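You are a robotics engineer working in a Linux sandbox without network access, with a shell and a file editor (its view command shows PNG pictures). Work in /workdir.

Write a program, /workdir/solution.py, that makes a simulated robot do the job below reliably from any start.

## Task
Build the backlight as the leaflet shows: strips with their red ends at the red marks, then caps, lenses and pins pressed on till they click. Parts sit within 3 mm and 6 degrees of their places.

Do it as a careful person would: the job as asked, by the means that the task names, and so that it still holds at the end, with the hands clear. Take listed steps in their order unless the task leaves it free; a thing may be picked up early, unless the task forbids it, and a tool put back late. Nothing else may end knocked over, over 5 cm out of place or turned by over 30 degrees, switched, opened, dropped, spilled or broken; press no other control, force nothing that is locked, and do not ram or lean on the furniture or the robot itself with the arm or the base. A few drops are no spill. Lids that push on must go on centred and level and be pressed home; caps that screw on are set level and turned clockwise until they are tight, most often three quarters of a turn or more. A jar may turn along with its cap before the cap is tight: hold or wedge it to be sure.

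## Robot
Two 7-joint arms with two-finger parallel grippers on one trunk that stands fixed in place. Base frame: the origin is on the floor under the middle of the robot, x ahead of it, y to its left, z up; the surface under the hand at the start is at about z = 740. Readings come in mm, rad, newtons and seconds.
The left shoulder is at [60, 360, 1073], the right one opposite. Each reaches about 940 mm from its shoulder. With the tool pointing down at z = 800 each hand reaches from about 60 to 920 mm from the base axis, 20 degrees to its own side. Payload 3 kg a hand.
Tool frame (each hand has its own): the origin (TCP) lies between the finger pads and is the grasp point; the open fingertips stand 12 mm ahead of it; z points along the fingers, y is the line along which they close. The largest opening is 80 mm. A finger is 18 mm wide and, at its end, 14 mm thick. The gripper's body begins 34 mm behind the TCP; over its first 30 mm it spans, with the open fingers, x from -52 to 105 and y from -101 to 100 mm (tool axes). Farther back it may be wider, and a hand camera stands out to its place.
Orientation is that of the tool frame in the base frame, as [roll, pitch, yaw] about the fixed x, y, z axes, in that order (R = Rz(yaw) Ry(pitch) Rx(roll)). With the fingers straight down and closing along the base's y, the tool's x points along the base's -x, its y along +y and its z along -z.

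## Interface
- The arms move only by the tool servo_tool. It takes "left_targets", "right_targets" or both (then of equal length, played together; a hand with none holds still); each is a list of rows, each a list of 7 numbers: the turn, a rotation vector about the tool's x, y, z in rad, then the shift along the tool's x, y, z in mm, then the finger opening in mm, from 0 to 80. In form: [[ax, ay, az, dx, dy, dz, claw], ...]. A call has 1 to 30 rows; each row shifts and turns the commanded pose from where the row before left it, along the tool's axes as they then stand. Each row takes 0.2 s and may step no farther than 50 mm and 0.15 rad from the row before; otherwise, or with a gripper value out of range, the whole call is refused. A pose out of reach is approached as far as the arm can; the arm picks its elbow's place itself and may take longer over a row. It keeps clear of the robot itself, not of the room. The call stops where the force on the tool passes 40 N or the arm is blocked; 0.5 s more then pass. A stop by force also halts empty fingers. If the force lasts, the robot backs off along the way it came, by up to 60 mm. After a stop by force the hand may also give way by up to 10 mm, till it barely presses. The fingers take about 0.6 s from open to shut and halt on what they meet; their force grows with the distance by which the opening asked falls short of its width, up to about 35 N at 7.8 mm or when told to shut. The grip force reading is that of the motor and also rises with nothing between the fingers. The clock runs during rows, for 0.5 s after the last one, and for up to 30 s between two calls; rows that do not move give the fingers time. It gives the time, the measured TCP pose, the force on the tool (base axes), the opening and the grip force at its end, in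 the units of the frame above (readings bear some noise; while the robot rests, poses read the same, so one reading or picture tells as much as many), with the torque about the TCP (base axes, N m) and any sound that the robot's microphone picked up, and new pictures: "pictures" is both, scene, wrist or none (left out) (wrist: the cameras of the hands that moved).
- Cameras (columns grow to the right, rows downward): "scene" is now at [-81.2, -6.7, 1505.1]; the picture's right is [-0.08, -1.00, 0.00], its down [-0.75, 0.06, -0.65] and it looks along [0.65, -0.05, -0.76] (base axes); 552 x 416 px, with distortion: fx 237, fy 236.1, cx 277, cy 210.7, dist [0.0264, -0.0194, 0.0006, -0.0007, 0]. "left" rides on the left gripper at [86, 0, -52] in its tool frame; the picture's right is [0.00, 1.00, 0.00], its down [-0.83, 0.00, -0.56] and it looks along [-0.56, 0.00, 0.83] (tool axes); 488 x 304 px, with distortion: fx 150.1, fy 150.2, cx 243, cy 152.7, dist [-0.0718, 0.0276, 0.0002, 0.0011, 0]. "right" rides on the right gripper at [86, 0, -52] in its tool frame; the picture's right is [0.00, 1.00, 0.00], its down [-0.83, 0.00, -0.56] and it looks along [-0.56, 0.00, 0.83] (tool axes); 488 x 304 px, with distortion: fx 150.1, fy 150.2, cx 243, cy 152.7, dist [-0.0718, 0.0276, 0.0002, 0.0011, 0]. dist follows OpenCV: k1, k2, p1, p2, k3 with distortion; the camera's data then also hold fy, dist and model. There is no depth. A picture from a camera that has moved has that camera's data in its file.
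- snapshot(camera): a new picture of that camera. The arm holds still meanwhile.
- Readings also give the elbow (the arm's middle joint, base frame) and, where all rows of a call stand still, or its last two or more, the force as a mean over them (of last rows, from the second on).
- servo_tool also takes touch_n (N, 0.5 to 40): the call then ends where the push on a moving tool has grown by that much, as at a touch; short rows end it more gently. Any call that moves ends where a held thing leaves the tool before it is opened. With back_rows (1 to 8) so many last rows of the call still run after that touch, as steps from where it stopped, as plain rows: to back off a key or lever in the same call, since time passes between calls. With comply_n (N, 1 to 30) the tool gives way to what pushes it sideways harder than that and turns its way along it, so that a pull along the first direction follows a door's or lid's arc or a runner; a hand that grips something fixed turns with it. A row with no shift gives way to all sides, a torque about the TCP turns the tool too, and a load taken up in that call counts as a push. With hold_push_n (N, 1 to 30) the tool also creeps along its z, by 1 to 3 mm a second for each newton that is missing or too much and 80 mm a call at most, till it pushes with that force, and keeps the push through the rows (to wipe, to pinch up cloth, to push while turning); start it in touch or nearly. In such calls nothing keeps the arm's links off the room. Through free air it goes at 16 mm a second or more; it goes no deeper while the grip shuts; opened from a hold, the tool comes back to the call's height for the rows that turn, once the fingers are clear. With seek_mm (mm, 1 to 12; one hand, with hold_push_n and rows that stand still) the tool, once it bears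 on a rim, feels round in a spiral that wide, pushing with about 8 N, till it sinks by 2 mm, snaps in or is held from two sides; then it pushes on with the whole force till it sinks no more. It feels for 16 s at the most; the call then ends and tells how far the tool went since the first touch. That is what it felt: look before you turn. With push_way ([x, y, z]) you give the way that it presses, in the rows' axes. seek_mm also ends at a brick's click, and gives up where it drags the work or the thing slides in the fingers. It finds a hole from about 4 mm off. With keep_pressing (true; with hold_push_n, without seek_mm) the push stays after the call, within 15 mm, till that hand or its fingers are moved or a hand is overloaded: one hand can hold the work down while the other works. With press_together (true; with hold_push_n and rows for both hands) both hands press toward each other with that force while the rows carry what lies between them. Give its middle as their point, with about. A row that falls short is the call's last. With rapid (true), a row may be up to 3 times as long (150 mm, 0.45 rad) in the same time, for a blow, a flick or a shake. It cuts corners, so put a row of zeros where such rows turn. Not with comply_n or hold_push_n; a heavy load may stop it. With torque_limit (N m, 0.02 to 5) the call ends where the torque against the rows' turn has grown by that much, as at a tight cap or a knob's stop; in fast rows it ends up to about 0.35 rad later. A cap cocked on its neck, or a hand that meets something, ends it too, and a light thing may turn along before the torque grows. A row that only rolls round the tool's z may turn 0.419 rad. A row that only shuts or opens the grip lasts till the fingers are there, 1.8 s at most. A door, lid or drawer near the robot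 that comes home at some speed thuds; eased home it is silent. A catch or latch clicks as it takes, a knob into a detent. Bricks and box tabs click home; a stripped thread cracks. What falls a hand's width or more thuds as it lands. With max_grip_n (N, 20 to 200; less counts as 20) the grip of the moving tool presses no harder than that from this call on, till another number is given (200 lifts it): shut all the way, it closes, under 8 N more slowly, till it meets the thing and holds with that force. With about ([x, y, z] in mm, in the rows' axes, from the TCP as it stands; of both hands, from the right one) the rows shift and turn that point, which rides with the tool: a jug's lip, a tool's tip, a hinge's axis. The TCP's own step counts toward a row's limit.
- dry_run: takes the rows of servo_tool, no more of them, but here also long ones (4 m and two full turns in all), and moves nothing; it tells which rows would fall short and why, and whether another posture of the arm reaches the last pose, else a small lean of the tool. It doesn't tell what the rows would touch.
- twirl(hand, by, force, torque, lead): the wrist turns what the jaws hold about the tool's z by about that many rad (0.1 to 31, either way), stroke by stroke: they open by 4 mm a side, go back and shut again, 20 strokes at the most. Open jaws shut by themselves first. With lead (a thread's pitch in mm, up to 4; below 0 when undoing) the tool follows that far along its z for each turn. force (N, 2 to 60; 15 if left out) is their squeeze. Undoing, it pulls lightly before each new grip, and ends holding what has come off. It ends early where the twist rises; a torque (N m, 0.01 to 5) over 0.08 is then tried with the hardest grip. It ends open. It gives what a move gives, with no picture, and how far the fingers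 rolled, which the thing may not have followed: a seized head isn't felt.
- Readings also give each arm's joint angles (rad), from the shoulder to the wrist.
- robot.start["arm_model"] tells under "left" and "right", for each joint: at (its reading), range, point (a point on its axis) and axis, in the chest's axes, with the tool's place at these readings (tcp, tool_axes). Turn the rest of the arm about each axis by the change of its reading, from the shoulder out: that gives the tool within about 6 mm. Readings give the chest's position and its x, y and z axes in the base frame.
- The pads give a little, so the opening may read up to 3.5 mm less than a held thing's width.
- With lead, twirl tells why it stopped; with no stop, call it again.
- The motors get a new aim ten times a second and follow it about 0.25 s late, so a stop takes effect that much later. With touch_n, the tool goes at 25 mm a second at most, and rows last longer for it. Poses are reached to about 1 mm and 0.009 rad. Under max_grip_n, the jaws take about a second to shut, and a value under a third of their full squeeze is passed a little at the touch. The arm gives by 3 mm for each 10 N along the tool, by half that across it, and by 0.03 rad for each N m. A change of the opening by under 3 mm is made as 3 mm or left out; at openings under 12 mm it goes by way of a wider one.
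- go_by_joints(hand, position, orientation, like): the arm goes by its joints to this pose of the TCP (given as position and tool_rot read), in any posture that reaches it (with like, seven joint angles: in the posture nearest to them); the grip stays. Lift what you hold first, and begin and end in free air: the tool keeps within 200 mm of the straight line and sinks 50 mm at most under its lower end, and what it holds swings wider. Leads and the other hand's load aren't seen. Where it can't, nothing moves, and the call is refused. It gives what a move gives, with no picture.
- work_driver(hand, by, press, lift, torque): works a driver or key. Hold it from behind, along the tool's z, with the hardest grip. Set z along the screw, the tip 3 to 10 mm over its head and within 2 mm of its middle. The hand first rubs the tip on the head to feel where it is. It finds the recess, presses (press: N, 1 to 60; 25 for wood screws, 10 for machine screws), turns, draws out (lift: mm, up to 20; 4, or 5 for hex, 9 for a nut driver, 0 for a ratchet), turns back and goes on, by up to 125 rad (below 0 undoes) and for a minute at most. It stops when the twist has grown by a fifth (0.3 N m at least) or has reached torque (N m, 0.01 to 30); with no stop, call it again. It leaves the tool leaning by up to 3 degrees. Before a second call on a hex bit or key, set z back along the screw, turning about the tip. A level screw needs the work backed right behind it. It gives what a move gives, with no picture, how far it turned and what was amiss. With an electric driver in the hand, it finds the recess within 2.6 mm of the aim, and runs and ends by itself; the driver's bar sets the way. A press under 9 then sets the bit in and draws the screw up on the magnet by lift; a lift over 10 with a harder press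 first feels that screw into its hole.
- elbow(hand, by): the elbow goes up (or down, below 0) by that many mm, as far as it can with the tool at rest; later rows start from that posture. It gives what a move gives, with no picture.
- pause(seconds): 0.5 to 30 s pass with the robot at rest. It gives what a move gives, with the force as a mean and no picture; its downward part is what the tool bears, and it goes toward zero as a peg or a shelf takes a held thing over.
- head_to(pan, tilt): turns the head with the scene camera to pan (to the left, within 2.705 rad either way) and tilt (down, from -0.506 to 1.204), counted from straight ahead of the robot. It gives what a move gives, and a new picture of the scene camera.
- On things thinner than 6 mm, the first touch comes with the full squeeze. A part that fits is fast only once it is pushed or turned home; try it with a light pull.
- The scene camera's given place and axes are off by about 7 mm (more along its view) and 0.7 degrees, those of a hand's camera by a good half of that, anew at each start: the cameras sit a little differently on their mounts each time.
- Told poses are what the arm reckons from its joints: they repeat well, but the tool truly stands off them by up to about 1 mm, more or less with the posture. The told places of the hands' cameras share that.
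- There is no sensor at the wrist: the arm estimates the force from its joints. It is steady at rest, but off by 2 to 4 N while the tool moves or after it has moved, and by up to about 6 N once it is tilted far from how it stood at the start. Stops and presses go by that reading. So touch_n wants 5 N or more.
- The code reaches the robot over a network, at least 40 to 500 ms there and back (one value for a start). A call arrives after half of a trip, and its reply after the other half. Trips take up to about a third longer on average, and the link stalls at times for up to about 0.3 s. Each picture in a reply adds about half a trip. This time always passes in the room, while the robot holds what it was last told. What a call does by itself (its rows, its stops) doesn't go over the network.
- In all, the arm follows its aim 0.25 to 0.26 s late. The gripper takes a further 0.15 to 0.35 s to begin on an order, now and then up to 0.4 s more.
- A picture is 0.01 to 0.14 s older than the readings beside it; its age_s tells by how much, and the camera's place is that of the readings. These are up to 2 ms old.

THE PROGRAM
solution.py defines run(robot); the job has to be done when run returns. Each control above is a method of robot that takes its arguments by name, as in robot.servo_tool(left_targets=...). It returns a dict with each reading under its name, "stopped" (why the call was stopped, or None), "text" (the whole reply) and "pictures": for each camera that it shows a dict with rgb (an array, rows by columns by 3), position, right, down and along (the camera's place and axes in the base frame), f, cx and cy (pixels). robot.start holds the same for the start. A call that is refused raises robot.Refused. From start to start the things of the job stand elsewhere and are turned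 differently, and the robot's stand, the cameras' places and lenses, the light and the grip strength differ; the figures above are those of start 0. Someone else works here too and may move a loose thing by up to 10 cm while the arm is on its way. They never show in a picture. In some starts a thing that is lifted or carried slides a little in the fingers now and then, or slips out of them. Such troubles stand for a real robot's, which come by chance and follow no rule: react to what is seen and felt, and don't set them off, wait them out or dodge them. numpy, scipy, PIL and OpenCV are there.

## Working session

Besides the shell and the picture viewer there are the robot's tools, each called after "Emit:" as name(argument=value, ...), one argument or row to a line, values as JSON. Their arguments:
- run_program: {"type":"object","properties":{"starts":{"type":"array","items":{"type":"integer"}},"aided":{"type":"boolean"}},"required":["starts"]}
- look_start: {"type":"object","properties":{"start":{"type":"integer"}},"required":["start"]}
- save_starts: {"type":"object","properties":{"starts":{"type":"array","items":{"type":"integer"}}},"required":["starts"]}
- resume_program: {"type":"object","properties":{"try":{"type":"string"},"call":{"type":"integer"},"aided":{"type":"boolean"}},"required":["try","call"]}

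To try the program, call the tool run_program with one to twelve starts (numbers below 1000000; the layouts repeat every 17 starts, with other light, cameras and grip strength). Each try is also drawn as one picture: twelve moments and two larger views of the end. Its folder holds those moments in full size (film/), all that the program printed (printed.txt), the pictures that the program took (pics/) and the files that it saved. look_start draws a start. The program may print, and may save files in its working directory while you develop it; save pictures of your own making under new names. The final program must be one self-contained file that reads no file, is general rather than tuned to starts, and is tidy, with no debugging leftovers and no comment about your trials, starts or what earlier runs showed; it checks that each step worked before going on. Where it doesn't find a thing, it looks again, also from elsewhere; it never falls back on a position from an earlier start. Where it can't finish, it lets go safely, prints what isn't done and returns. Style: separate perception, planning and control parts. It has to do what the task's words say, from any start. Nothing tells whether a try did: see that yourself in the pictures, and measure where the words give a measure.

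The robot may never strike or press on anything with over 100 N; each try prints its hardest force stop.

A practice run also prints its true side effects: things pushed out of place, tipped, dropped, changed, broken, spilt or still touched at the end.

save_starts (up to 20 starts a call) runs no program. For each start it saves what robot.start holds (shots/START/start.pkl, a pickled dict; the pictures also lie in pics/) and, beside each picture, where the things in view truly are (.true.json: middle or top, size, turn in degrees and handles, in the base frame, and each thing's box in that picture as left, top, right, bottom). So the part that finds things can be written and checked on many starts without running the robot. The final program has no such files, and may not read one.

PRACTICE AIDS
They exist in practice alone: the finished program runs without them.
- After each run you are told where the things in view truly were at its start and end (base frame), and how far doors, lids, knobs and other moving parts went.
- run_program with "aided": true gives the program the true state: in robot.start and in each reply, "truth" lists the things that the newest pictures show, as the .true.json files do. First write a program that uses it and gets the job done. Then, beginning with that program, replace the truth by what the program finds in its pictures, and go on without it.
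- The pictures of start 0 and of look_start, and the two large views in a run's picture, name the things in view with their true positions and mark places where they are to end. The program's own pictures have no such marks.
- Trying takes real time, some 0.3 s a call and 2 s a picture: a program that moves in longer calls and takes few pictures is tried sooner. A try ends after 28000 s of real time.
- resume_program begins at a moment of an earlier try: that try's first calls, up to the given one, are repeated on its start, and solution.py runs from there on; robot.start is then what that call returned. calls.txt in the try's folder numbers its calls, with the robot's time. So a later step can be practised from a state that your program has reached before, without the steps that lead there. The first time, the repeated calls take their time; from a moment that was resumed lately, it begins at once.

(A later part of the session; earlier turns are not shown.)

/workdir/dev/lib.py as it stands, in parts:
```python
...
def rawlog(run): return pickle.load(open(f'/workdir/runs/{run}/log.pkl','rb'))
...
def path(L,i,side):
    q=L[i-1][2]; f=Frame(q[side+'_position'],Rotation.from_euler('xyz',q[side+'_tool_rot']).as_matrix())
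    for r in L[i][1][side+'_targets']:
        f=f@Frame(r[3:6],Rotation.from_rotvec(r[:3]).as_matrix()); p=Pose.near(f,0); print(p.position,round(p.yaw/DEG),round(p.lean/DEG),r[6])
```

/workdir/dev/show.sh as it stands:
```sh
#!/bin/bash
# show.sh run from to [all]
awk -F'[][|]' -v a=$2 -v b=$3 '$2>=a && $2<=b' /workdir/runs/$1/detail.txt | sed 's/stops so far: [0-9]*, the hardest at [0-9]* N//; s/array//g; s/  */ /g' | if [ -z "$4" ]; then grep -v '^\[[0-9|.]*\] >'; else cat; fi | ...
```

Emit:
run_program(
  starts=[71,72,74,75,76,77,80,81,82,83,84,86],
  aided=true,
)

```text
start 71: the program ran to its end; ended at 1664 s after 678 calls; force stops 0; side effects: none; picture: runs/022_start71/film.png
truly, at the start (base frame, mm): backlight chassis middle [607.0, 89.0, 750.0], turned -87.0 degrees; diode strip middle [673.0, -122.0, 762.0], turned 0.0 degrees; diode strip middle [673.0, -172.0, 762.0], turned 0.0 degrees; diode strip middle [673.0, -222.0, 762.0], turned 0.0 degrees; retaining cap middle [612.0, -320.0, 757.0], turned 69.0 degrees; retaining cap middle [570.0, -339.0, 757.0], turned 123.0 degrees; retaining cap middle [702.0, -288.0, 745.0], turned 49.0 degrees; retaining cap middle [523.0, -375.0, 745.0], turned 45.0 degrees; diode lens middle [800.0, 455.0, 744.0], turned 155.0 degrees; diode lens middle [747.0, 370.0, 756.0], turned -90.0 degrees; diode lens middle [781.0, 237.0, 744.0], turned 87.0 degrees; diode lens middle [691.0, 461.0, 744.0], turned 90.0 degrees; diode lens middle [701.0, 370.0, 756.0], turned -90.0 degrees; diode lens middle [701.0, 328.0, 756.0], turned -90.0 degrees; diode lens middle [522.0, 376.0, 744.0], turned 33.0 degrees; diode lens middle [642.0, 376.0, 756.0], turned 31.0 degrees
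truly, at the end (base frame, mm): backlight chassis middle [607.0, 91.0, 750.0], turned -87.0 degrees; diode strip middle [548.0, 89.0, 755.0], turned -87.0 degrees; diode strip middle [608.0, 91.0, 755.0], turned -87.0 degrees; diode strip middle [668.0, 94.0, 755.0], turned -87.0 degrees; retaining cap middle [554.0, -46.0, 759.0], turned -84.0 degrees; retaining cap middle [662.0, 212.0, 759.0], turned -102.0 degrees; retaining cap middle [614.0, -43.0, 759.0], turned 27.0 degrees; retaining cap middle [674.0, -41.0, 759.0], turned 114.0 degrees; retaining cap middle [542.0, 206.0, 759.0], turned -163.0 degrees; retaining cap middle [602.0, 209.0, 759.0], turned -125.0 degrees; diode lens middle [548.0, 89.0, 757.0], turned 152.0 degrees; diode lens middle [551.0, 9.0, 757.0], turned -90.0 degrees; diode lens middle [668.0, 94.0, 757.0], turned 87.0 degrees; diode lens middle [604.0, 171.0, 757.0], turned 40.0 degrees; diode lens middle [671.0, 14.0, 757.0], turned -164.0 degrees; diode lens middle [664.0, 174.0, 757.0], turned -86.0 degrees
[134|362] the right hand lost its load.
[242|643] the left hand lost its load.
[324|846] the left hand lost its load.
[484|1179] the left hand lost its load.
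[678|1664] The backlight is built.
[678|1664] wall 4306 calls 678

start 72: the program ran to its end; ended at 1000 s after 493 calls; force stops 3, the hardest at 42 N; side effects: none; picture: runs/022_start72/film.png
truly, at the start (base frame, mm): backlight chassis middle [641.0, -55.0, 750.0], turned -96.0 degrees; diode strip middle [759.0, -277.0, 762.0], turned -3.0 degrees; diode strip middle [756.0, -326.0, 762.0], turned -3.0 degrees; diode strip middle [754.0, -376.0, 762.0], turned -3.0 degrees; retaining cap middle [710.0, -454.0, 757.0], turned -90.0 degrees; retaining cap middle [808.0, -478.0, 745.0], turned -37.0 degrees; retaining cap middle [648.0, -458.0, 757.0], turned -77.0 degrees; retaining cap middle [598.0, -505.0, 745.0], turned -82.0 degrees; diode lens middle [845.0, 276.0, 744.0], turned -173.0 degrees; diode lens middle [849.0, 229.0, 744.0], turned 32.0 degrees; diode lens middle [803.0, 15.0, 744.0], turned -84.0 degrees; diode lens middle [731.0, 262.0, 756.0], turned 22.0 degrees; diode lens middle [751.0, 220.0, 756.0], turned -90.0 degrees; diode lens middle [751.0, 178.0, 756.0], turned -90.0 degrees; diode lens middle [655.0, 342.0, 744.0], turned 80.0 degrees; diode lens middle [705.0, 220.0, 756.0], turned -90.0 degrees
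truly, at the end (base frame, mm): backlight chassis middle [642.0, -54.0, 750.0], turned -96.0 degrees; diode strip middle [583.0, -48.0, 755.0], turned -96.0 degrees; diode strip middle [642.0, -53.0, 755.0], turned -96.0 degrees; diode strip middle [702.0, -59.0, 755.0], turned -96.0 degrees; retaining cap middle [569.0, -182.0, 759.0], turned -80.0 degrees; retaining cap middle [629.0, -188.0, 759.0], turned 37.0 degrees; retaining cap middle [594.0, 70.0, 759.0], turned -87.0 degrees; retaining cap middle [689.0, -194.0, 759.0], turned -173.0 degrees; retaining cap middle [654.0, 64.0, 759.0], turned -72.0 degrees; retaining cap middle [713.0, 58.0, 759.0], turned -96.0 degrees; diode lens middle [694.0, -139.0, 757.0], turned 141.0 degrees; diode lens middle [575.0, -127.0, 757.0], turned 10.0 degrees; diode lens middle [702.0, -59.0, 757.0], turned -85.0 degrees; diode lens middle [583.0, -48.0, 757.0], turned -154.0 degrees; diode lens middle [591.0, 32.0, 757.0], turned -75.0 degrees; diode lens middle [650.0, 26.0, 757.0], turned -86.0 degrees
[342|673] no loose lens is in sight.
[493|1000] The backlight is built.
[493|1000] wall 2801 calls 493

start 74: the program ran to its end; ended at 868 s after 385 calls; force stops 0; side effects: none; picture: runs/022_start74/film.png
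truly, at the start (base frame, mm): backlight chassis middle [570.0, -6.0, 750.0], turned -28.0 degrees; diode strip middle [661.0, -217.0, 762.0], turned 2.0 degrees; diode strip middle [663.0, -267.0, 762.0], turned 2.0 degrees; diode strip middle [664.0, -317.0, 762.0], turned 2.0 degrees; retaining cap middle [681.0, -411.0, 757.0], turned 95.0 degrees; retaining cap middle [640.0, -541.0, 745.0], turned -115.0 degrees; retaining cap middle [641.0, -386.0, 757.0], turned -81.0 degrees; retaining cap middle [555.0, -381.0, 745.0], turned -51.0 degrees; retaining cap middle [509.0, -473.0, 745.0], turned 121.0 degrees; diode lens middle [796.0, 302.0, 744.0], turned -43.0 degrees; diode lens middle [815.0, 237.0, 744.0], turned -47.0 degrees; diode lens middle [799.0, 369.0, 744.0], turned 139.0 degrees; diode lens middle [701.0, 270.0, 756.0], turned -90.0 degrees; diode lens middle [701.0, 228.0, 756.0], turned -90.0 degrees; diode lens middle [622.0, 404.0, 744.0], turned 61.0 degrees; diode lens middle [655.0, 270.0, 756.0], turned -90.0 degrees
truly, at the end (base frame, mm): backlight chassis middle [569.0, -6.0, 750.0], turned -27.0 degrees; diode strip middle [597.0, 48.0, 755.0], turned -27.0 degrees; diode strip middle [570.0, -6.0, 755.0], turned -27.0 degrees; diode strip middle [542.0, -59.0, 755.0], turned -27.0 degrees; retaining cap middle [717.0, -13.0, 759.0], turned 16.0 degrees; retaining cap middle [663.0, -120.0, 759.0], turned -158.0 degrees; retaining cap middle [491.0, 101.0, 759.0], turned -53.0 degrees; retaining cap middle [690.0, -67.0, 759.0], turned 134.0 degrees; retaining cap middle [464.0, 48.0, 759.0], turned -50.0 degrees; retaining cap middle [437.0, -6.0, 759.0], turned 137.0 degrees; diode lens middle [498.0, 30.0, 757.0], turned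 -141.0 degrees; diode lens middle [542.0, -59.0, 757.0], turned -42.0 degrees; diode lens middle [614.0, -96.0, 757.0], turned 179.0 degrees; diode lens middle [525.0, 84.0, 757.0], turned 33.0 degrees; diode lens middle [570.0, -6.0, 757.0], turned -135.0 degrees; diode lens middle [597.0, 48.0, 757.0], turned -90.0 degrees
[385|868] The backlight is built.
[385|868] wall 2484 calls 385

start 75: the program ran to its end; ended at 943 s after 410 calls; force stops 1, the hardest at 41 N; side effects: none; picture: runs/022_start75/film.png
truly, at the start (base frame, mm): backlight chassis middle [532.0, -157.0, 750.0], turned 174.0 degrees; diode strip middle [720.0, -326.0, 762.0], turned -1.0 degrees; diode strip middle [719.0, -376.0, 762.0], turned -1.0 degrees; diode strip middle [718.0, -426.0, 762.0], turned -1.0 degrees; retaining cap middle [776.0, -504.0, 745.0], turned 76.0 degrees; retaining cap middle [672.0, -480.0, 757.0], turned -92.0 degrees; retaining cap middle [656.0, -527.0, 757.0], turned 124.0 degrees; diode lens middle [819.0, 230.0, 744.0], turned 129.0 degrees; diode lens middle [734.0, 216.0, 756.0], turned 18.0 degrees; diode lens middle [748.0, 15.0, 744.0], turned -62.0 degrees; diode lens middle [681.0, 293.0, 744.0], turned -52.0 degrees; diode lens middle [692.0, 196.0, 756.0], turned -92.0 degrees; diode lens middle [691.0, 154.0, 756.0], turned -92.0 degrees; diode lens middle [666.0, 247.0, 756.0], turned -168.0 degrees; diode lens middle [640.0, 210.0, 756.0], turned 156.0 degrees; diode lens middle [685.0, 93.0, 744.0], turned -4.0 degrees
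truly, at the end (base frame, mm): backlight chassis middle [535.0, -156.0, 750.0], turned 175.0 degrees; diode strip middle [541.0, -96.0, 755.0], turned 175.0 degrees; diode strip middle [535.0, -157.0, 755.0], turned 174.0 degrees; diode strip middle [530.0, -215.0, 755.0], turned 175.0 degrees; retaining cap middle [406.0, -83.0, 759.0], turned -76.0 degrees; retaining cap middle [395.0, -203.0, 759.0], turned 14.0 degrees; retaining cap middle [658.0, -108.0, 759.0], turned -99.0 degrees; retaining cap middle [401.0, -143.0, 759.0], turned -133.0 degrees; retaining cap middle [653.0, -167.0, 759.0], turned -160.0 degrees; retaining cap middle [647.0, -227.0, 759.0], turned -81.0 degrees; diode lens middle [609.0, -223.0, 757.0], turned 143.0 degrees; diode lens middle [456.0, -149.0, 757.0], turned 21.0 degrees; diode lens middle [620.0, -104.0, 757.0], turned -167.0 degrees; diode lens middle [530.0, -215.0, 757.0], turned -52.0 degrees; diode lens middle [461.0, -89.0, 757.0], turned 44.0 degrees; diode lens middle [535.0, -157.0, 757.0], turned -107.0 degrees
[112|319] the right hand lost its load.
[410|943] The backlight is built.
[410|943] wall 2706 calls 410

start 76: the program ran to its end; ended at 895 s after 455 calls; force stops 0; side effects: none; picture: runs/022_start76/film.png
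truly, at the start (base frame, mm): backlight chassis middle [620.0, 20.0, 750.0], turned 8.0 degrees; diode strip middle [576.0, -161.0, 762.0], turned 4.0 degrees; diode strip middle [579.0, -211.0, 762.0], turned 4.0 degrees; diode strip middle [582.0, -261.0, 762.0], turned 4.0 degrees; retaining cap middle [718.0, -337.0, 745.0], turned 169.0 degrees; retaining cap middle [684.0, -421.0, 745.0], turned -143.0 degrees; retaining cap middle [596.0, -358.0, 757.0], turned -123.0 degrees; retaining cap middle [586.0, -403.0, 757.0], turned 148.0 degrees; retaining cap middle [558.0, -333.0, 757.0], turned -123.0 degrees; retaining cap middle [533.0, -484.0, 745.0], turned -155.0 degrees; diode lens middle [644.0, 436.0, 744.0], turned -24.0 degrees; diode lens middle [766.0, 267.0, 756.0], turned -87.0 degrees; diode lens middle [768.0, 225.0, 756.0], turned -87.0 degrees; diode lens middle [717.0, 306.0, 756.0], turned -87.0 degrees; diode lens middle [720.0, 264.0, 756.0], turned -87.0 degrees; diode lens middle [722.0, 222.0, 756.0], turned -87.0 degrees
truly, at the end (base frame, mm): backlight chassis middle [622.0, 19.0, 750.0], turned 8.0 degrees; diode strip middle [613.0, 78.0, 755.0], turned 8.0 degrees; diode strip middle [631.0, -41.0, 755.0], turned 8.0 degrees; diode strip middle [622.0, 18.0, 755.0], turned 8.0 degrees; retaining cap middle [496.0, 61.0, 759.0], turned -134.0 degrees; retaining cap middle [755.0, 38.0, 759.0], turned 166.0 degrees; retaining cap middle [505.0, 1.0, 759.0], turned -63.0 degrees; retaining cap middle [764.0, -21.0, 759.0], turned 29.0 degrees; retaining cap middle [514.0, -58.0, 759.0], turned -77.0 degrees; retaining cap middle [747.0, 98.0, 759.0], turned 99.0 degrees; diode lens middle [543.0, 6.0, 757.0], turned -69.0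 degrees; diode lens middle [631.0, -41.0, 757.0], turned -162.0 degrees; diode lens middle [613.0, 78.0, 757.0], turned -87.0 degrees; diode lens middle [710.0, -29.0, 757.0], turned -131.0 degrees; diode lens middle [701.0, 30.0, 757.0], turned -117.0 degrees; diode lens middle [693.0, 89.0, 757.0], turned -87.0 degrees
[455|895] The backlight is built.
[455|895] wall 2581 calls 455

start 77: the program ran to its end; ended at 963 s after 452 calls; force stops 2, the hardest at 42 N; side effects: none; picture: runs/022_start77/film.png
truly, at the start (base frame, mm): backlight chassis middle [608.0, -80.0, 750.0], turned 2.0 degrees; diode strip middle [552.0, -246.0, 762.0], turned 3.0 degrees; diode strip middle [555.0, -296.0, 762.0], turned 3.0 degrees; diode strip middle [557.0, -346.0, 762.0], turned 3.0 degrees; retaining cap middle [794.0, -422.0, 757.0], turned -69.0 degrees; retaining cap middle [729.0, -563.0, 745.0], turned 30.0 degrees; retaining cap middle [748.0, -409.0, 757.0], turned -118.0 degrees; retaining cap middle [540.0, -561.0, 745.0], turned -18.0 degrees; retaining cap middle [514.0, -433.0, 745.0], turned -12.0 degrees; retaining cap middle [537.0, -476.0, 745.0], turned 26.0 degrees; diode lens middle [764.0, 347.0, 744.0], turned -152.0 degrees; diode lens middle [747.0, 220.0, 756.0], turned -90.0 degrees; diode lens middle [737.0, 110.0, 744.0], turned -56.0 degrees; diode lens middle [701.0, 262.0, 756.0], turned -90.0 degrees; diode lens middle [701.0, 220.0, 756.0], turned -90.0 degrees; diode lens middle [723.0, 163.0, 756.0], turned -121.0 degrees
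truly, at the end (base frame, mm): backlight chassis middle [608.0, -80.0, 750.0], turned 2.0 degrees; diode strip middle [605.0, -21.0, 755.0], turned 2.0 degrees; diode strip middle [608.0, -81.0, 755.0], turned 2.0 degrees; diode strip middle [609.0, -141.0, 755.0], turned 2.0 degrees; retaining cap middle [740.0, -16.0, 759.0], turned 54.0 degrees; retaining cap middle [492.0, -144.0, 759.0], turned 119.0 degrees; retaining cap middle [742.0, -76.0, 759.0], turned -147.0 degrees; retaining cap middle [487.0, -24.0, 759.0], turned 26.0 degrees; retaining cap middle [745.0, -136.0, 759.0], turned -29.0 degrees; retaining cap middle [490.0, -84.0, 759.0], turned 41.0 degrees; diode lens middle [689.0, -138.0, 757.0], turned -78.0 degrees; diode lens middle [529.0, -143.0, 757.0], turned -90.0 degrees; diode lens middle [685.0, -18.0, 757.0], turned -56.0 degrees; diode lens middle [526.0, -24.0, 757.0], turned -166.0 degrees; diode lens middle [609.0, -141.0, 757.0], turned -150.0 degrees; diode lens middle [605.0, -21.0, 757.0], turned -136.0 degrees
[213|457] the lens did not click.
[407|835] no loose pin is in sight.
[452|963] The backlight is built.
[452|963] wall 2757 calls 452

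start 80: the program ran to its end; ended at 1093 s after 490 calls; force stops 0; side effects: none; picture: runs/022_start80/film.png
truly, at the start (base frame, mm): backlight chassis middle [583.0, 1.0, 750.0], turned -18.0 degrees; diode strip middle [675.0, -199.0, 762.0], turned 8.0 degrees; diode strip middle [682.0, -249.0, 762.0], turned 8.0 degrees; diode strip middle [689.0, -298.0, 762.0], turned 8.0 degrees; retaining cap middle [761.0, -368.0, 757.0], turned -90.0 degrees; retaining cap middle [761.0, -408.0, 757.0], turned -90.0 degrees; retaining cap middle [491.0, -371.0, 745.0], turned -7.0 degrees; retaining cap middle [695.0, -460.0, 745.0], turned -45.0 degrees; retaining cap middle [489.0, -275.0, 745.0], turned -44.0 degrees; retaining cap middle [569.0, -468.0, 745.0], turned 154.0 degrees; diode lens middle [760.0, 326.0, 756.0], turned -8.0 degrees; diode lens middle [804.0, 261.0, 744.0], turned -90.0 degrees; diode lens middle [594.0, 388.0, 744.0], turned -62.0 degrees; diode lens middle [741.0, 263.0, 756.0], turned 142.0 degrees; diode lens middle [701.0, 228.0, 756.0], turned -90.0 degrees; diode lens middle [635.0, 349.0, 744.0], turned -103.0 degrees
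truly, at the end (base frame, mm): backlight chassis middle [584.0, 0.0, 750.0], turned -19.0 degrees; diode strip middle [604.0, 57.0, 755.0], turned -19.0 degrees; diode strip middle [585.0, 0.0, 755.0], turned -19.0 degrees; diode strip middle [565.0, -57.0, 755.0], turned -19.0 degrees; retaining cap middle [732.0, 13.0, 759.0], turned -20.0 degrees; retaining cap middle [492.0, 95.0, 759.0], turned -15.0 degrees; retaining cap middle [693.0, -100.0, 759.0], turned -21.0 degrees; retaining cap middle [453.0, -19.0, 759.0], turned 30.0 degrees; retaining cap middle [712.0, -43.0, 759.0], turned -60.0 degrees; retaining cap middle [473.0, 38.0, 759.0], turned -176.0 degrees; diode lens middle [565.0, -57.0, 757.0], turned -7.0 degrees; diode lens middle [509.0, 25.0, 757.0], turned 95.0 degrees; diode lens middle [641.0, -83.0, 757.0], turned 149.0 degrees; diode lens middle [489.0, -31.0, 757.0], turned -137.0 degrees; diode lens middle [660.0, -26.0, 757.0], turned 95.0 degrees; diode lens middle [604.0, 57.0, 757.0], turned -90.0 degrees
[332|677] the fingers did not find what was seen.
[354|754] no loose lens is in sight.
[490|1093] The backlight is built.
[490|1093] wall 2970 calls 490

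start 81: the program ran to its end; ended at 1004 s after 472 calls; force stops 0; side effects: none; picture: runs/022_start81/film.png
truly, at the start (base frame, mm): backlight chassis middle [619.0, -9.0, 750.0], turned -93.0 degrees; diode strip middle [673.0, -221.0, 762.0], turned 1.0 degrees; diode strip middle [674.0, -271.0, 762.0], turned 1.0 degrees; diode strip middle [674.0, -321.0, 762.0], turned 1.0 degrees; retaining cap middle [690.0, -537.0, 745.0], turned 60.0 degrees; retaining cap middle [665.0, -502.0, 745.0], turned 152.0 degrees; retaining cap middle [507.0, -369.0, 745.0], turned 114.0 degrees; retaining cap middle [477.0, -415.0, 745.0], turned -33.0 degrees; diode lens middle [808.0, 371.0, 744.0], turned 24.0 degrees; diode lens middle [780.0, 173.0, 744.0], turned 18.0 degrees; diode lens middle [797.0, 213.0, 744.0], turned -106.0 degrees; diode lens middle [769.0, 428.0, 744.0], turned -131.0 degrees; diode lens middle [701.0, 270.0, 756.0], turned -90.0 degrees; diode lens middle [723.0, 176.0, 744.0], turned -95.0 degrees; diode lens middle [555.0, 249.0, 744.0], turned -135.0 degrees; diode lens middle [655.0, 270.0, 756.0], turned -90.0 degrees
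truly, at the end (base frame, mm): backlight chassis middle [620.0, -8.0, 750.0], turned -93.0 degrees; diode strip middle [560.0, -5.0, 755.0], turned -93.0 degrees; diode strip middle [619.0, -8.0, 755.0], turned -93.0 degrees; diode strip middle [680.0, -11.0, 755.0], turned -93.0 degrees; retaining cap middle [553.0, -140.0, 759.0], turned -132.0 degrees; retaining cap middle [686.0, 107.0, 759.0], turned 54.0 degrees; retaining cap middle [566.0, 113.0, 759.0], turned 143.0 degrees; retaining cap middle [626.0, 110.0, 759.0], turned -72.0 degrees; retaining cap middle [673.0, -146.0, 759.0], turned 85.0 degrees; retaining cap middle [613.0, -143.0, 759.0], turned -69.0 degrees; diode lens middle [556.0, -85.0, 757.0], turned 177.0 degrees; diode lens middle [680.0, -11.0, 757.0], turned 17.0 degrees; diode lens middle [676.0, -91.0, 757.0], turned -120.0 degrees; diode lens middle [560.0, -5.0, 757.0], turned -130.0 degrees; diode lens middle [615.0, -88.0, 757.0], turned 164.0 degrees; diode lens middle [564.0, 74.0, 757.0], turned -82.0 degrees
[83|238] the fingers did not find what was seen.
[472|1004] The backlight is built.
[472|1004] wall 2768 calls 472

start 82: the program ran to its end; ended at 1248 s after 609 calls; force stops 2, the hardest at 40 N; side effects: none; picture: runs/022_start82/film.png
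truly, at the start (base frame, mm): backlight chassis middle [694.0, -2.0, 750.0], turned -170.0 degrees; diode strip middle [689.0, -201.0, 762.0], turned 0.0 degrees; diode strip middle [689.0, -251.0, 762.0], turned 0.0 degrees; diode strip middle [688.0, -301.0, 762.0], turned 0.0 degrees; retaining cap middle [891.0, -517.0, 745.0], turned 16.0 degrees; retaining cap middle [862.0, -341.0, 745.0], turned -75.0 degrees; retaining cap middle [504.0, -367.0, 745.0], turned -1.0 degrees; retaining cap middle [579.0, -508.0, 745.0], turned -121.0 degrees; diode lens middle [846.0, 304.0, 756.0], turned 82.0 degrees; diode lens middle [824.0, 161.0, 744.0], turned -98.0 degrees; diode lens middle [801.0, 270.0, 756.0], turned -90.0 degrees; diode lens middle [802.0, 195.0, 749.0], turned -1.0 degrees; diode lens middle [763.0, 423.0, 744.0], turned -125.0 degrees; diode lens middle [745.0, 279.0, 756.0], turned -33.0 degrees; diode lens middle [764.0, 214.0, 756.0], turned -138.0 degrees; support pin middle [631.0, 395.0, 746.0], turned 1.0 degrees
truly, at the end (base frame, mm): backlight chassis middle [699.0, -3.0, 750.0], turned -170.0 degrees; diode strip middle [689.0, 56.0, 755.0], turned -170.0 degrees; diode strip middle [699.0, -3.0, 755.0], turned -170.0 degrees; diode strip middle [709.0, -62.0, 755.0], turned -170.0 degrees; retaining cap middle [805.0, 76.0, 759.0], turned -5.0 degrees; retaining cap middle [825.0, -42.0, 759.0], turned 15.0 degrees; retaining cap middle [815.0, 17.0, 759.0], turned -35.0 degrees; retaining cap middle [556.0, 34.0, 759.0], turned -105.0 degrees; retaining cap middle [566.0, -26.0, 759.0], turned 4.0 degrees; retaining cap middle [576.0, -85.0, 759.0], turned 49.0 degrees; diode lens middle [620.0, -16.0, 757.0], turned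 66.0 degrees; diode lens middle [630.0, -76.0, 757.0], turned -85.0 degrees; diode lens middle [689.0, 56.0, 757.0], turned -115.0 degrees; diode lens middle [709.0, -62.0, 757.0], turned -114.0 degrees; diode lens middle [610.0, 43.0, 757.0], turned -105.0 degrees; diode lens middle [788.0, -49.0, 757.0], turned -83.0 degrees
[35|134] the right hand lost its load.
[54|193] the left hand lost its load.
[142|393] the right hand lost its load.
[609|1248] The backlight is built.
[609|1248] wall 3405 calls 609

start 83: the program ran to its end; ended at 978 s after 396 calls; force stops 0; side effects: none; picture: runs/022_start83/film.png
truly, at the start (base frame, mm): backlight chassis middle [612.0, 7.0, 750.0], turned -91.0 degrees; diode strip middle [693.0, -229.0, 762.0], turned -2.0 degrees; diode strip middle [691.0, -279.0, 762.0], turned -2.0 degrees; diode strip middle [689.0, -329.0, 762.0], turned -2.0 degrees; retaining cap middle [719.0, -396.0, 757.0], turned -86.0 degrees; retaining cap middle [815.0, -485.0, 745.0], turned -98.0 degrees; retaining cap middle [674.0, -399.0, 757.0], turned -86.0 degrees; retaining cap middle [779.0, -423.0, 745.0], turned -147.0 degrees; retaining cap middle [560.0, -368.0, 745.0], turned 63.0 degrees; retaining cap middle [501.0, -400.0, 745.0], turned -80.0 degrees; diode lens middle [747.0, 270.0, 756.0], turned -90.0 degrees; diode lens middle [793.0, 198.0, 744.0], turned -104.0 degrees; diode lens middle [701.0, 312.0, 756.0], turned -90.0 degrees; diode lens middle [701.0, 270.0, 756.0], turned -90.0 degrees; diode lens middle [701.0, 228.0, 756.0], turned -90.0 degrees; diode lens middle [693.0, 404.0, 744.0], turned -153.0 degrees
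truly, at the end (base frame, mm): backlight chassis middle [616.0, 8.0, 750.0], turned -92.0 degrees; diode strip middle [556.0, 10.0, 755.0], turned -92.0 degrees; diode strip middle [617.0, 8.0, 755.0], turned -92.0 degrees; diode strip middle [677.0, 6.0, 755.0], turned -92.0 degrees; retaining cap middle [612.0, -127.0, 759.0], turned -86.0 degrees; retaining cap middle [679.0, 124.0, 759.0], turned -127.0 degrees; retaining cap middle [672.0, -129.0, 759.0], turned -102.0 degrees; retaining cap middle [620.0, 126.0, 759.0], turned -163.0 degrees; retaining cap middle [560.0, 128.0, 759.0], turned 26.0 degrees; retaining cap middle [552.0, -125.0, 759.0], turned -36.0 degrees; diode lens middle [556.0, 10.0, 757.0], turned 158.0 degrees; diode lens middle [614.0, -72.0, 757.0], turned 151.0 degrees; diode lens middle [674.0, -74.0, 757.0], turned -119.0 degrees; diode lens middle [553.0, -70.0, 757.0], turned -135.0 degrees; diode lens middle [617.0, 8.0, 757.0], turned -60.0 degrees; diode lens middle [677.0, 6.0, 757.0], turned -89.0 degrees
[67|240] the fingers did not find what was seen.
[396|978] The backlight is built.
[396|978] wall 2671 calls 396

start 84: the program ran to its end; ended at 989 s after 466 calls; force stops 0; side effects: none; picture: runs/022_start84/film.png
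truly, at the start (base frame, mm): backlight chassis middle [713.0, -3.0, 750.0], turned -94.0 degrees; diode strip middle [673.0, -222.0, 762.0], turned 0.0 degrees; diode strip middle [673.0, -272.0, 762.0], turned 0.0 degrees; diode strip middle [673.0, -322.0, 762.0], turned 0.0 degrees; retaining cap middle [644.0, -377.0, 757.0], turned -85.0 degrees; retaining cap middle [648.0, -417.0, 757.0], turned -85.0 degrees; retaining cap middle [569.0, -373.0, 745.0], turned -40.0 degrees; retaining cap middle [618.0, -466.0, 745.0], turned -15.0 degrees; diode lens middle [676.0, 415.0, 744.0], turned -90.0 degrees; diode lens middle [821.0, 216.0, 744.0], turned -102.0 degrees; diode lens middle [741.0, 331.0, 756.0], turned -2.0 degrees; diode lens middle [701.0, 270.0, 756.0], turned -90.0 degrees; diode lens middle [699.0, 202.0, 749.0], turned 0.0 degrees; diode lens middle [607.0, 311.0, 756.0], turned 83.0 degrees; diode lens middle [655.0, 270.0, 756.0], turned -90.0 degrees; diode lens middle [655.0, 228.0, 756.0], turned -90.0 degrees
truly, at the end (base frame, mm): backlight chassis middle [711.0, 0.0, 750.0], turned -93.0 degrees; diode strip middle [652.0, 4.0, 755.0], turned -93.0 degrees; diode strip middle [711.0, 1.0, 755.0], turned -93.0 degrees; diode strip middle [771.0, -2.0, 755.0], turned -93.0 degrees; retaining cap middle [645.0, -131.0, 759.0], turned 13.0 degrees; retaining cap middle [777.0, 115.0, 759.0], turned 35.0 degrees; retaining cap middle [657.0, 121.0, 759.0], turned -87.0 degrees; retaining cap middle [765.0, -137.0, 759.0], turned 122.0 degrees; retaining cap middle [717.0, 118.0, 759.0], turned -107.0 degrees; retaining cap middle [705.0, -134.0, 759.0], turned -30.0 degrees; diode lens middle [707.0, -79.0, 757.0], turned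 -179.0 degrees; diode lens middle [771.0, -2.0, 757.0], turned -85.0 degrees; diode lens middle [711.0, 1.0, 757.0], turned -43.0 degrees; diode lens middle [775.0, 77.0, 757.0], turned 149.0 degrees; diode lens middle [648.0, -76.0, 757.0], turned -135.0 degrees; diode lens middle [768.0, -82.0, 757.0], turned 18.0 degrees
[466|989] The backlight is built.
[466|989] wall 2785 calls 466

start 86: the program ran to its end; ended at 1190 s after 538 calls; force stops 2, the hardest at 42 N; side effects: none; picture: runs/022_start86/film.png
truly, at the start (base frame, mm): backlight chassis middle [501.0, -53.0, 750.0], turned 11.0 degrees; diode strip middle [673.0, -222.0, 762.0], turned 0.0 degrees; diode strip middle [673.0, -272.0, 762.0], turned 0.0 degrees; diode strip middle [673.0, -322.0, 762.0], turned 0.0 degrees; retaining cap middle [739.0, -506.0, 745.0], turned -44.0 degrees; retaining cap middle [676.0, -381.0, 757.0], turned -91.0 degrees; retaining cap middle [551.0, -495.0, 745.0], turned 125.0 degrees; retaining cap middle [499.0, -395.0, 745.0], turned -49.0 degrees; retaining cap middle [593.0, -547.0, 745.0], turned -174.0 degrees; diode lens middle [815.0, 360.0, 744.0], turned -74.0 degrees; diode lens middle [756.0, 177.0, 756.0], turned -124.0 degrees; diode lens middle [892.0, 254.0, 744.0], turned -84.0 degrees; diode lens middle [658.0, 426.0, 744.0], turned -85.0 degrees; diode lens middle [718.0, 203.0, 756.0], turned -124.0 degrees; diode lens middle [696.0, 130.0, 749.0], turned 142.0 degrees; diode lens middle [704.0, 263.0, 756.0], turned -124.0 degrees
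truly, at the end (base frame, mm): backlight chassis middle [509.0, -52.0, 750.0], turned 11.0 degrees; diode strip middle [497.0, 7.0, 755.0], turned 11.0 degrees; diode strip middle [509.0, -52.0, 755.0], turned 11.0 degrees; diode strip middle [521.0, -110.0, 755.0], turned 11.0 degrees; retaining cap middle [629.0, 34.0, 759.0], turned -45.0 degrees; retaining cap middle [405.0, -134.0, 759.0], turned 47.0 degrees; retaining cap middle [653.0, -84.0, 759.0], turned -101.0 degrees; retaining cap middle [381.0, -16.0, 759.0], turned -174.0 degrees; retaining cap middle [641.0, -25.0, 759.0], turned -50.0 degrees; retaining cap middle [393.0, -75.0, 759.0], turned -6.0 degrees; diode lens middle [497.0, 7.0, 757.0], turned -134.0 degrees; diode lens middle [521.0, -110.0, 757.0], turned 157.0 degrees; diode lens middle [431.0, -68.0, 757.0], turned -40.0 degrees; diode lens middle [443.0, -126.0, 757.0], turned 155.0 degrees; diode lens middle [509.0, -52.0, 757.0], turned -123.0 degrees; diode lens middle [419.0, -9.0, 757.0], turned -164.0 degrees
[138|318] the right hand lost its load.
[264|556] the lens did not click.
[322|684] the lens did not click.
[538|1190] The backlight is built.
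[538|1190] wall 3153 calls 538
```

```bash
cd /workdir; cat > dev/snaps.py <<'E'
import sys; sys.path.insert(0,'/workdir/dev')
from lib import *
import os,collections
for run in sorted(os.listdir('/workdir/runs')):
    if not run.startswith(tuple(sys.argv[1:])): continue
    L=rawlog(run); print(run[9:],dict(collections.Counter(str(q.get('heard')) for n,k,q in L if q.get('heard'))),end='; ')
E
python3 dev/snaps.py 021 022; echo; python3 dev/lensstat.py | grep -v '^02.*[0-9]  \|above'; python3 dev/gripstat.py | head -1; python3 dev/gripstat.py | tr '|' '\n' | grep LOST; for x in "77 186 214" "86 238 265" "86 296 323"; do set -- $x; W=170 dev/show.sh 022_start$1 $2 $3 | grep 'lower\|PRESS\|grip\|!!'; done
```

```text
70 {'snap': 17}; 78 {'snap': 17}; 71 {'snap': 17}; 72 {'snap': 17}; 74 {'snap': 17}; 75 {'snap': 17}; 76 {'snap': 17}; 77 {'snap': 17}; 80 {'snap': 17}; 81 {'snap': 17}; 82 {'snap': 17}; 83 {'snap': 17}; 84 {'snap': 17}; 86 {'snap': 17}; 
127
-0.6 [2, 0, 0]
-0.4 [1, 0, 0]
0.0 [2, 1, 0]
0.2 [10, 0, 0]
0.4 [14, 0, 0]
0.6 [17, 2, 0]
0.8 [26, 4, 0]
1.0 [19, 5, 1]
1.2 [7, 1, 0]
1.4 [6, 1, 0]
1.6 [3, 0, 1]
1.8 [0, 0, 1]
2.0 [1, 1, 0]
2.6 [1, 0, 0]
022_start77 184 1.8 1.8 FAIL 4@1.8 7@1.8 11@1.8 13@1.8 16@1.6 19@1.4 21@1.2 24@1.1 27@1.0
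022_start86 237 2.0 1.1 FAIL 8@1.9 11@1.9 13@1.1 16@0.7 18@0.4 21@0.4 25@0.3 28@-0.1
022_start86 299 1.7 1.7 FAIL 2@1.7 8@1.7 12@1.7 16@1.6 19@0.5 24@0.5 30@0.4
{('None', False): [44, 2], ('cap', False): [92, 4], ('cap', True): [13, 1], ('lens', False): [136, 2], ('pin', True): [27, 0], ('pin', False): [42, 0], ('lens', True): [28, 0]}
[193|433.6] PRESS 27 4/3@1.8 7/3@1.8 11/5@1.8 13/4@1.8 16/5@1.6 19/4@1.4 21/4@1.2 24/4@1.1 27/3@1.0 xy [ 2. -0.2] op 16.4
[198|441.8] lower left (612,-80,773.8 y-0 l0) over 2.5 xy [0.4 0.1] yaw -0.0 F [-2.3 -0.4 -0.3] touch 
[211|454.1] PRESS 45 2/4@2.4 6/4@2.3 9/5@2.3 12/5@2.2 16/6@2.1 19/7@2.1 20/5@2.0 24/6@2.0 27/5@2.0 30/7@1.8 33/7@1.8 36/4@1.8 0/2@2.1# xy [0.7 0.1] op 0.0
[213|456.7] !! Trying again: the lens did not click.
[245|535.3] PRESS 27 8/2@1.9 11/2@1.9 13/2@1.1 16/3@0.7 18/4@0.4 21/3@0.4 25/5@0.3 28/4@-0.1 xy [ 1.7 -0.3] op 16.5
[250|543.3] lower left (519,-110,774.3 y0 l0) over 2.0 xy [-0.1 -0.2] yaw 0.0 F [-0.8 -1.2 -0.1] touch 
[262|553.9] PRESS 45 4/3@1.6 8/3@1.1 9/2@1.1 13/3@1.0 17/5@1.0 20/4@0.8 24/5@0.8 27/4@0.8 31/6@0.7 34/5@0.7 38/7@0.7 3/2@1.7# xy [ 0.8 -1.5] op 2.3
[264|556.4] !! Trying again: the lens did not click.
[296|650.4] lower left (893,254,756.1 y-30 l20) over -0.2 xy [ 0.3 -0.3] yaw -0.09 F [-0.6 -1.5 -2.9] CLICK
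[297|651.9] grip 16.5 [ 5.3 0. 10.2] seating
[299|659.1] lower left (426,-68,769.8 y-150 l20) over 1.7 xy [ 1.2 -0. ] yaw 0.02 F [ 0.1 -0.8 -3.1] touch 
[306|665.1] PRESS 27 2/1@1.7 8/3@1.7 12/1@1.7 16/3@1.6 19/2@0.5 24/3@0.5 30/5@0.4 xy [ 2. -0.2] op 16.5
[311|673.3] lower left (430,-68,774.5 y-150 l0) over 1.6 xy [-1.1 0.1] yaw 0.07 F [ 0. -1.7 -1.7] touch 
[320|681.2] PRESS 45 2/1@1.4 7/3@1.2 10/4@1.2 15/4@1.1 19/5@1.0 24/5@1.0 28/5@0.9 34/5@0.9 1/2@1.5# xy [-2.5 -1.4] op 9.9
[322|683.8] !! Trying again: the lens did not click.
```

```bash
cd /workdir; for x in "80 324 332" "81 76 83" "83 60 67"; do set -- $x; W=170 dev/show.sh 022_start$1 $2 $3 | grep -v 'chassis (\|ADVANCE'; done
```

```text
[325|662.3] SET DOWN
[327|666.7] INSPECT left lens[640.5 442.5 745.2] t180 y0 q0.97 T lens d[-0.5 -0.5 -1.2] t180 y114.0
[328|670.7] examine 2 lens[640.5 442.5 745.2] t180 y0 q0.97 q [0.97] T lens d[-0.5 -0.5 -1.2] t180 y114.0
[329|673.0] lower left (638,446,756.8 y-60 l35) over 0.7 xy [0.1 0.1] yaw -0.25 F [-1.2 2.1 0. ] CLICK
[332|677.4] !! Trying again: the fingers did not find what was seen.
[78|227.4] INSPECT right cap[ 476.3 -414.4 745.8] t0 y0 q0.96 T cap d[ 0.7 -0.6 -0.8] t0 y-33.0
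[79|232.1] examine 2 cap[ 476.4 -414.5 745.6] t0 y0 q0.93 q [0.97, 0.89] T cap d[ 0.6 -0.5 -0.6] t0 y-33.0
[80|234.3] lower right (478,-415,755.4 y165 l10) over 0.5 xy [ 0.2 -0.1] yaw -0.26 F [-1. 0.6 0.4] CLICK
[83|238.2] !! Trying again: the fingers did not find what was seen.
[61|222.5] INSPECT right cap[ 559.7 -368.4 745.8] t0 y0 q0.97 T cap d[ 0.3 0.4 -0.8] t0 y63.0
[62|226.0] examine 2 cap[ 559.6 -368.4 746.3] t90 y174 q0.94 q [0.94, 0.0] T cap d[-58.6 -31.6 -1.3] t0 y-80.0
[63|231.7] examine 3 cap[ 559.6 -368.4 746.3] t90 y172 q0.94 q [0.94, 0.0, 0.0] T cap d[-36.6 -85.6 -1.3] t0 y72.0
[64|235.1] lower right (560,-368,754.3 y174 l0) over 0.1 xy [-0.4 0.4] yaw -0.02 F [-0.1 -0.2 -0.1] 
[67|240.1] !! Trying again: the fingers did not find what was seen.
```

```bash
cd /workdir; ls; wc -l src/*.py; cat dev/mk.sh
```

```text
__pycache__
bak
dev
pics
runs
shots
solution.py
src
start0
v
   336 src/a_geometry.py
   284 src/b1_view.py
   265 src/b2_chassis.py
   229 src/b3_parts.py
   292 src/b4_scene.py
    62 src/c1_reach.py
    56 src/c2_relief.py
   379 src/c3_planner.py
   233 src/d_arm.py
   447 src/e_job.py
  2583 total
#!/bin/bash
# mk.sh [experiment files...] : builds solution.py with the harness
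cd /workdir; cat src/*.py dev/harness.py "$@" > solution.py; python3 -m py_compile solution.py && echo built
```

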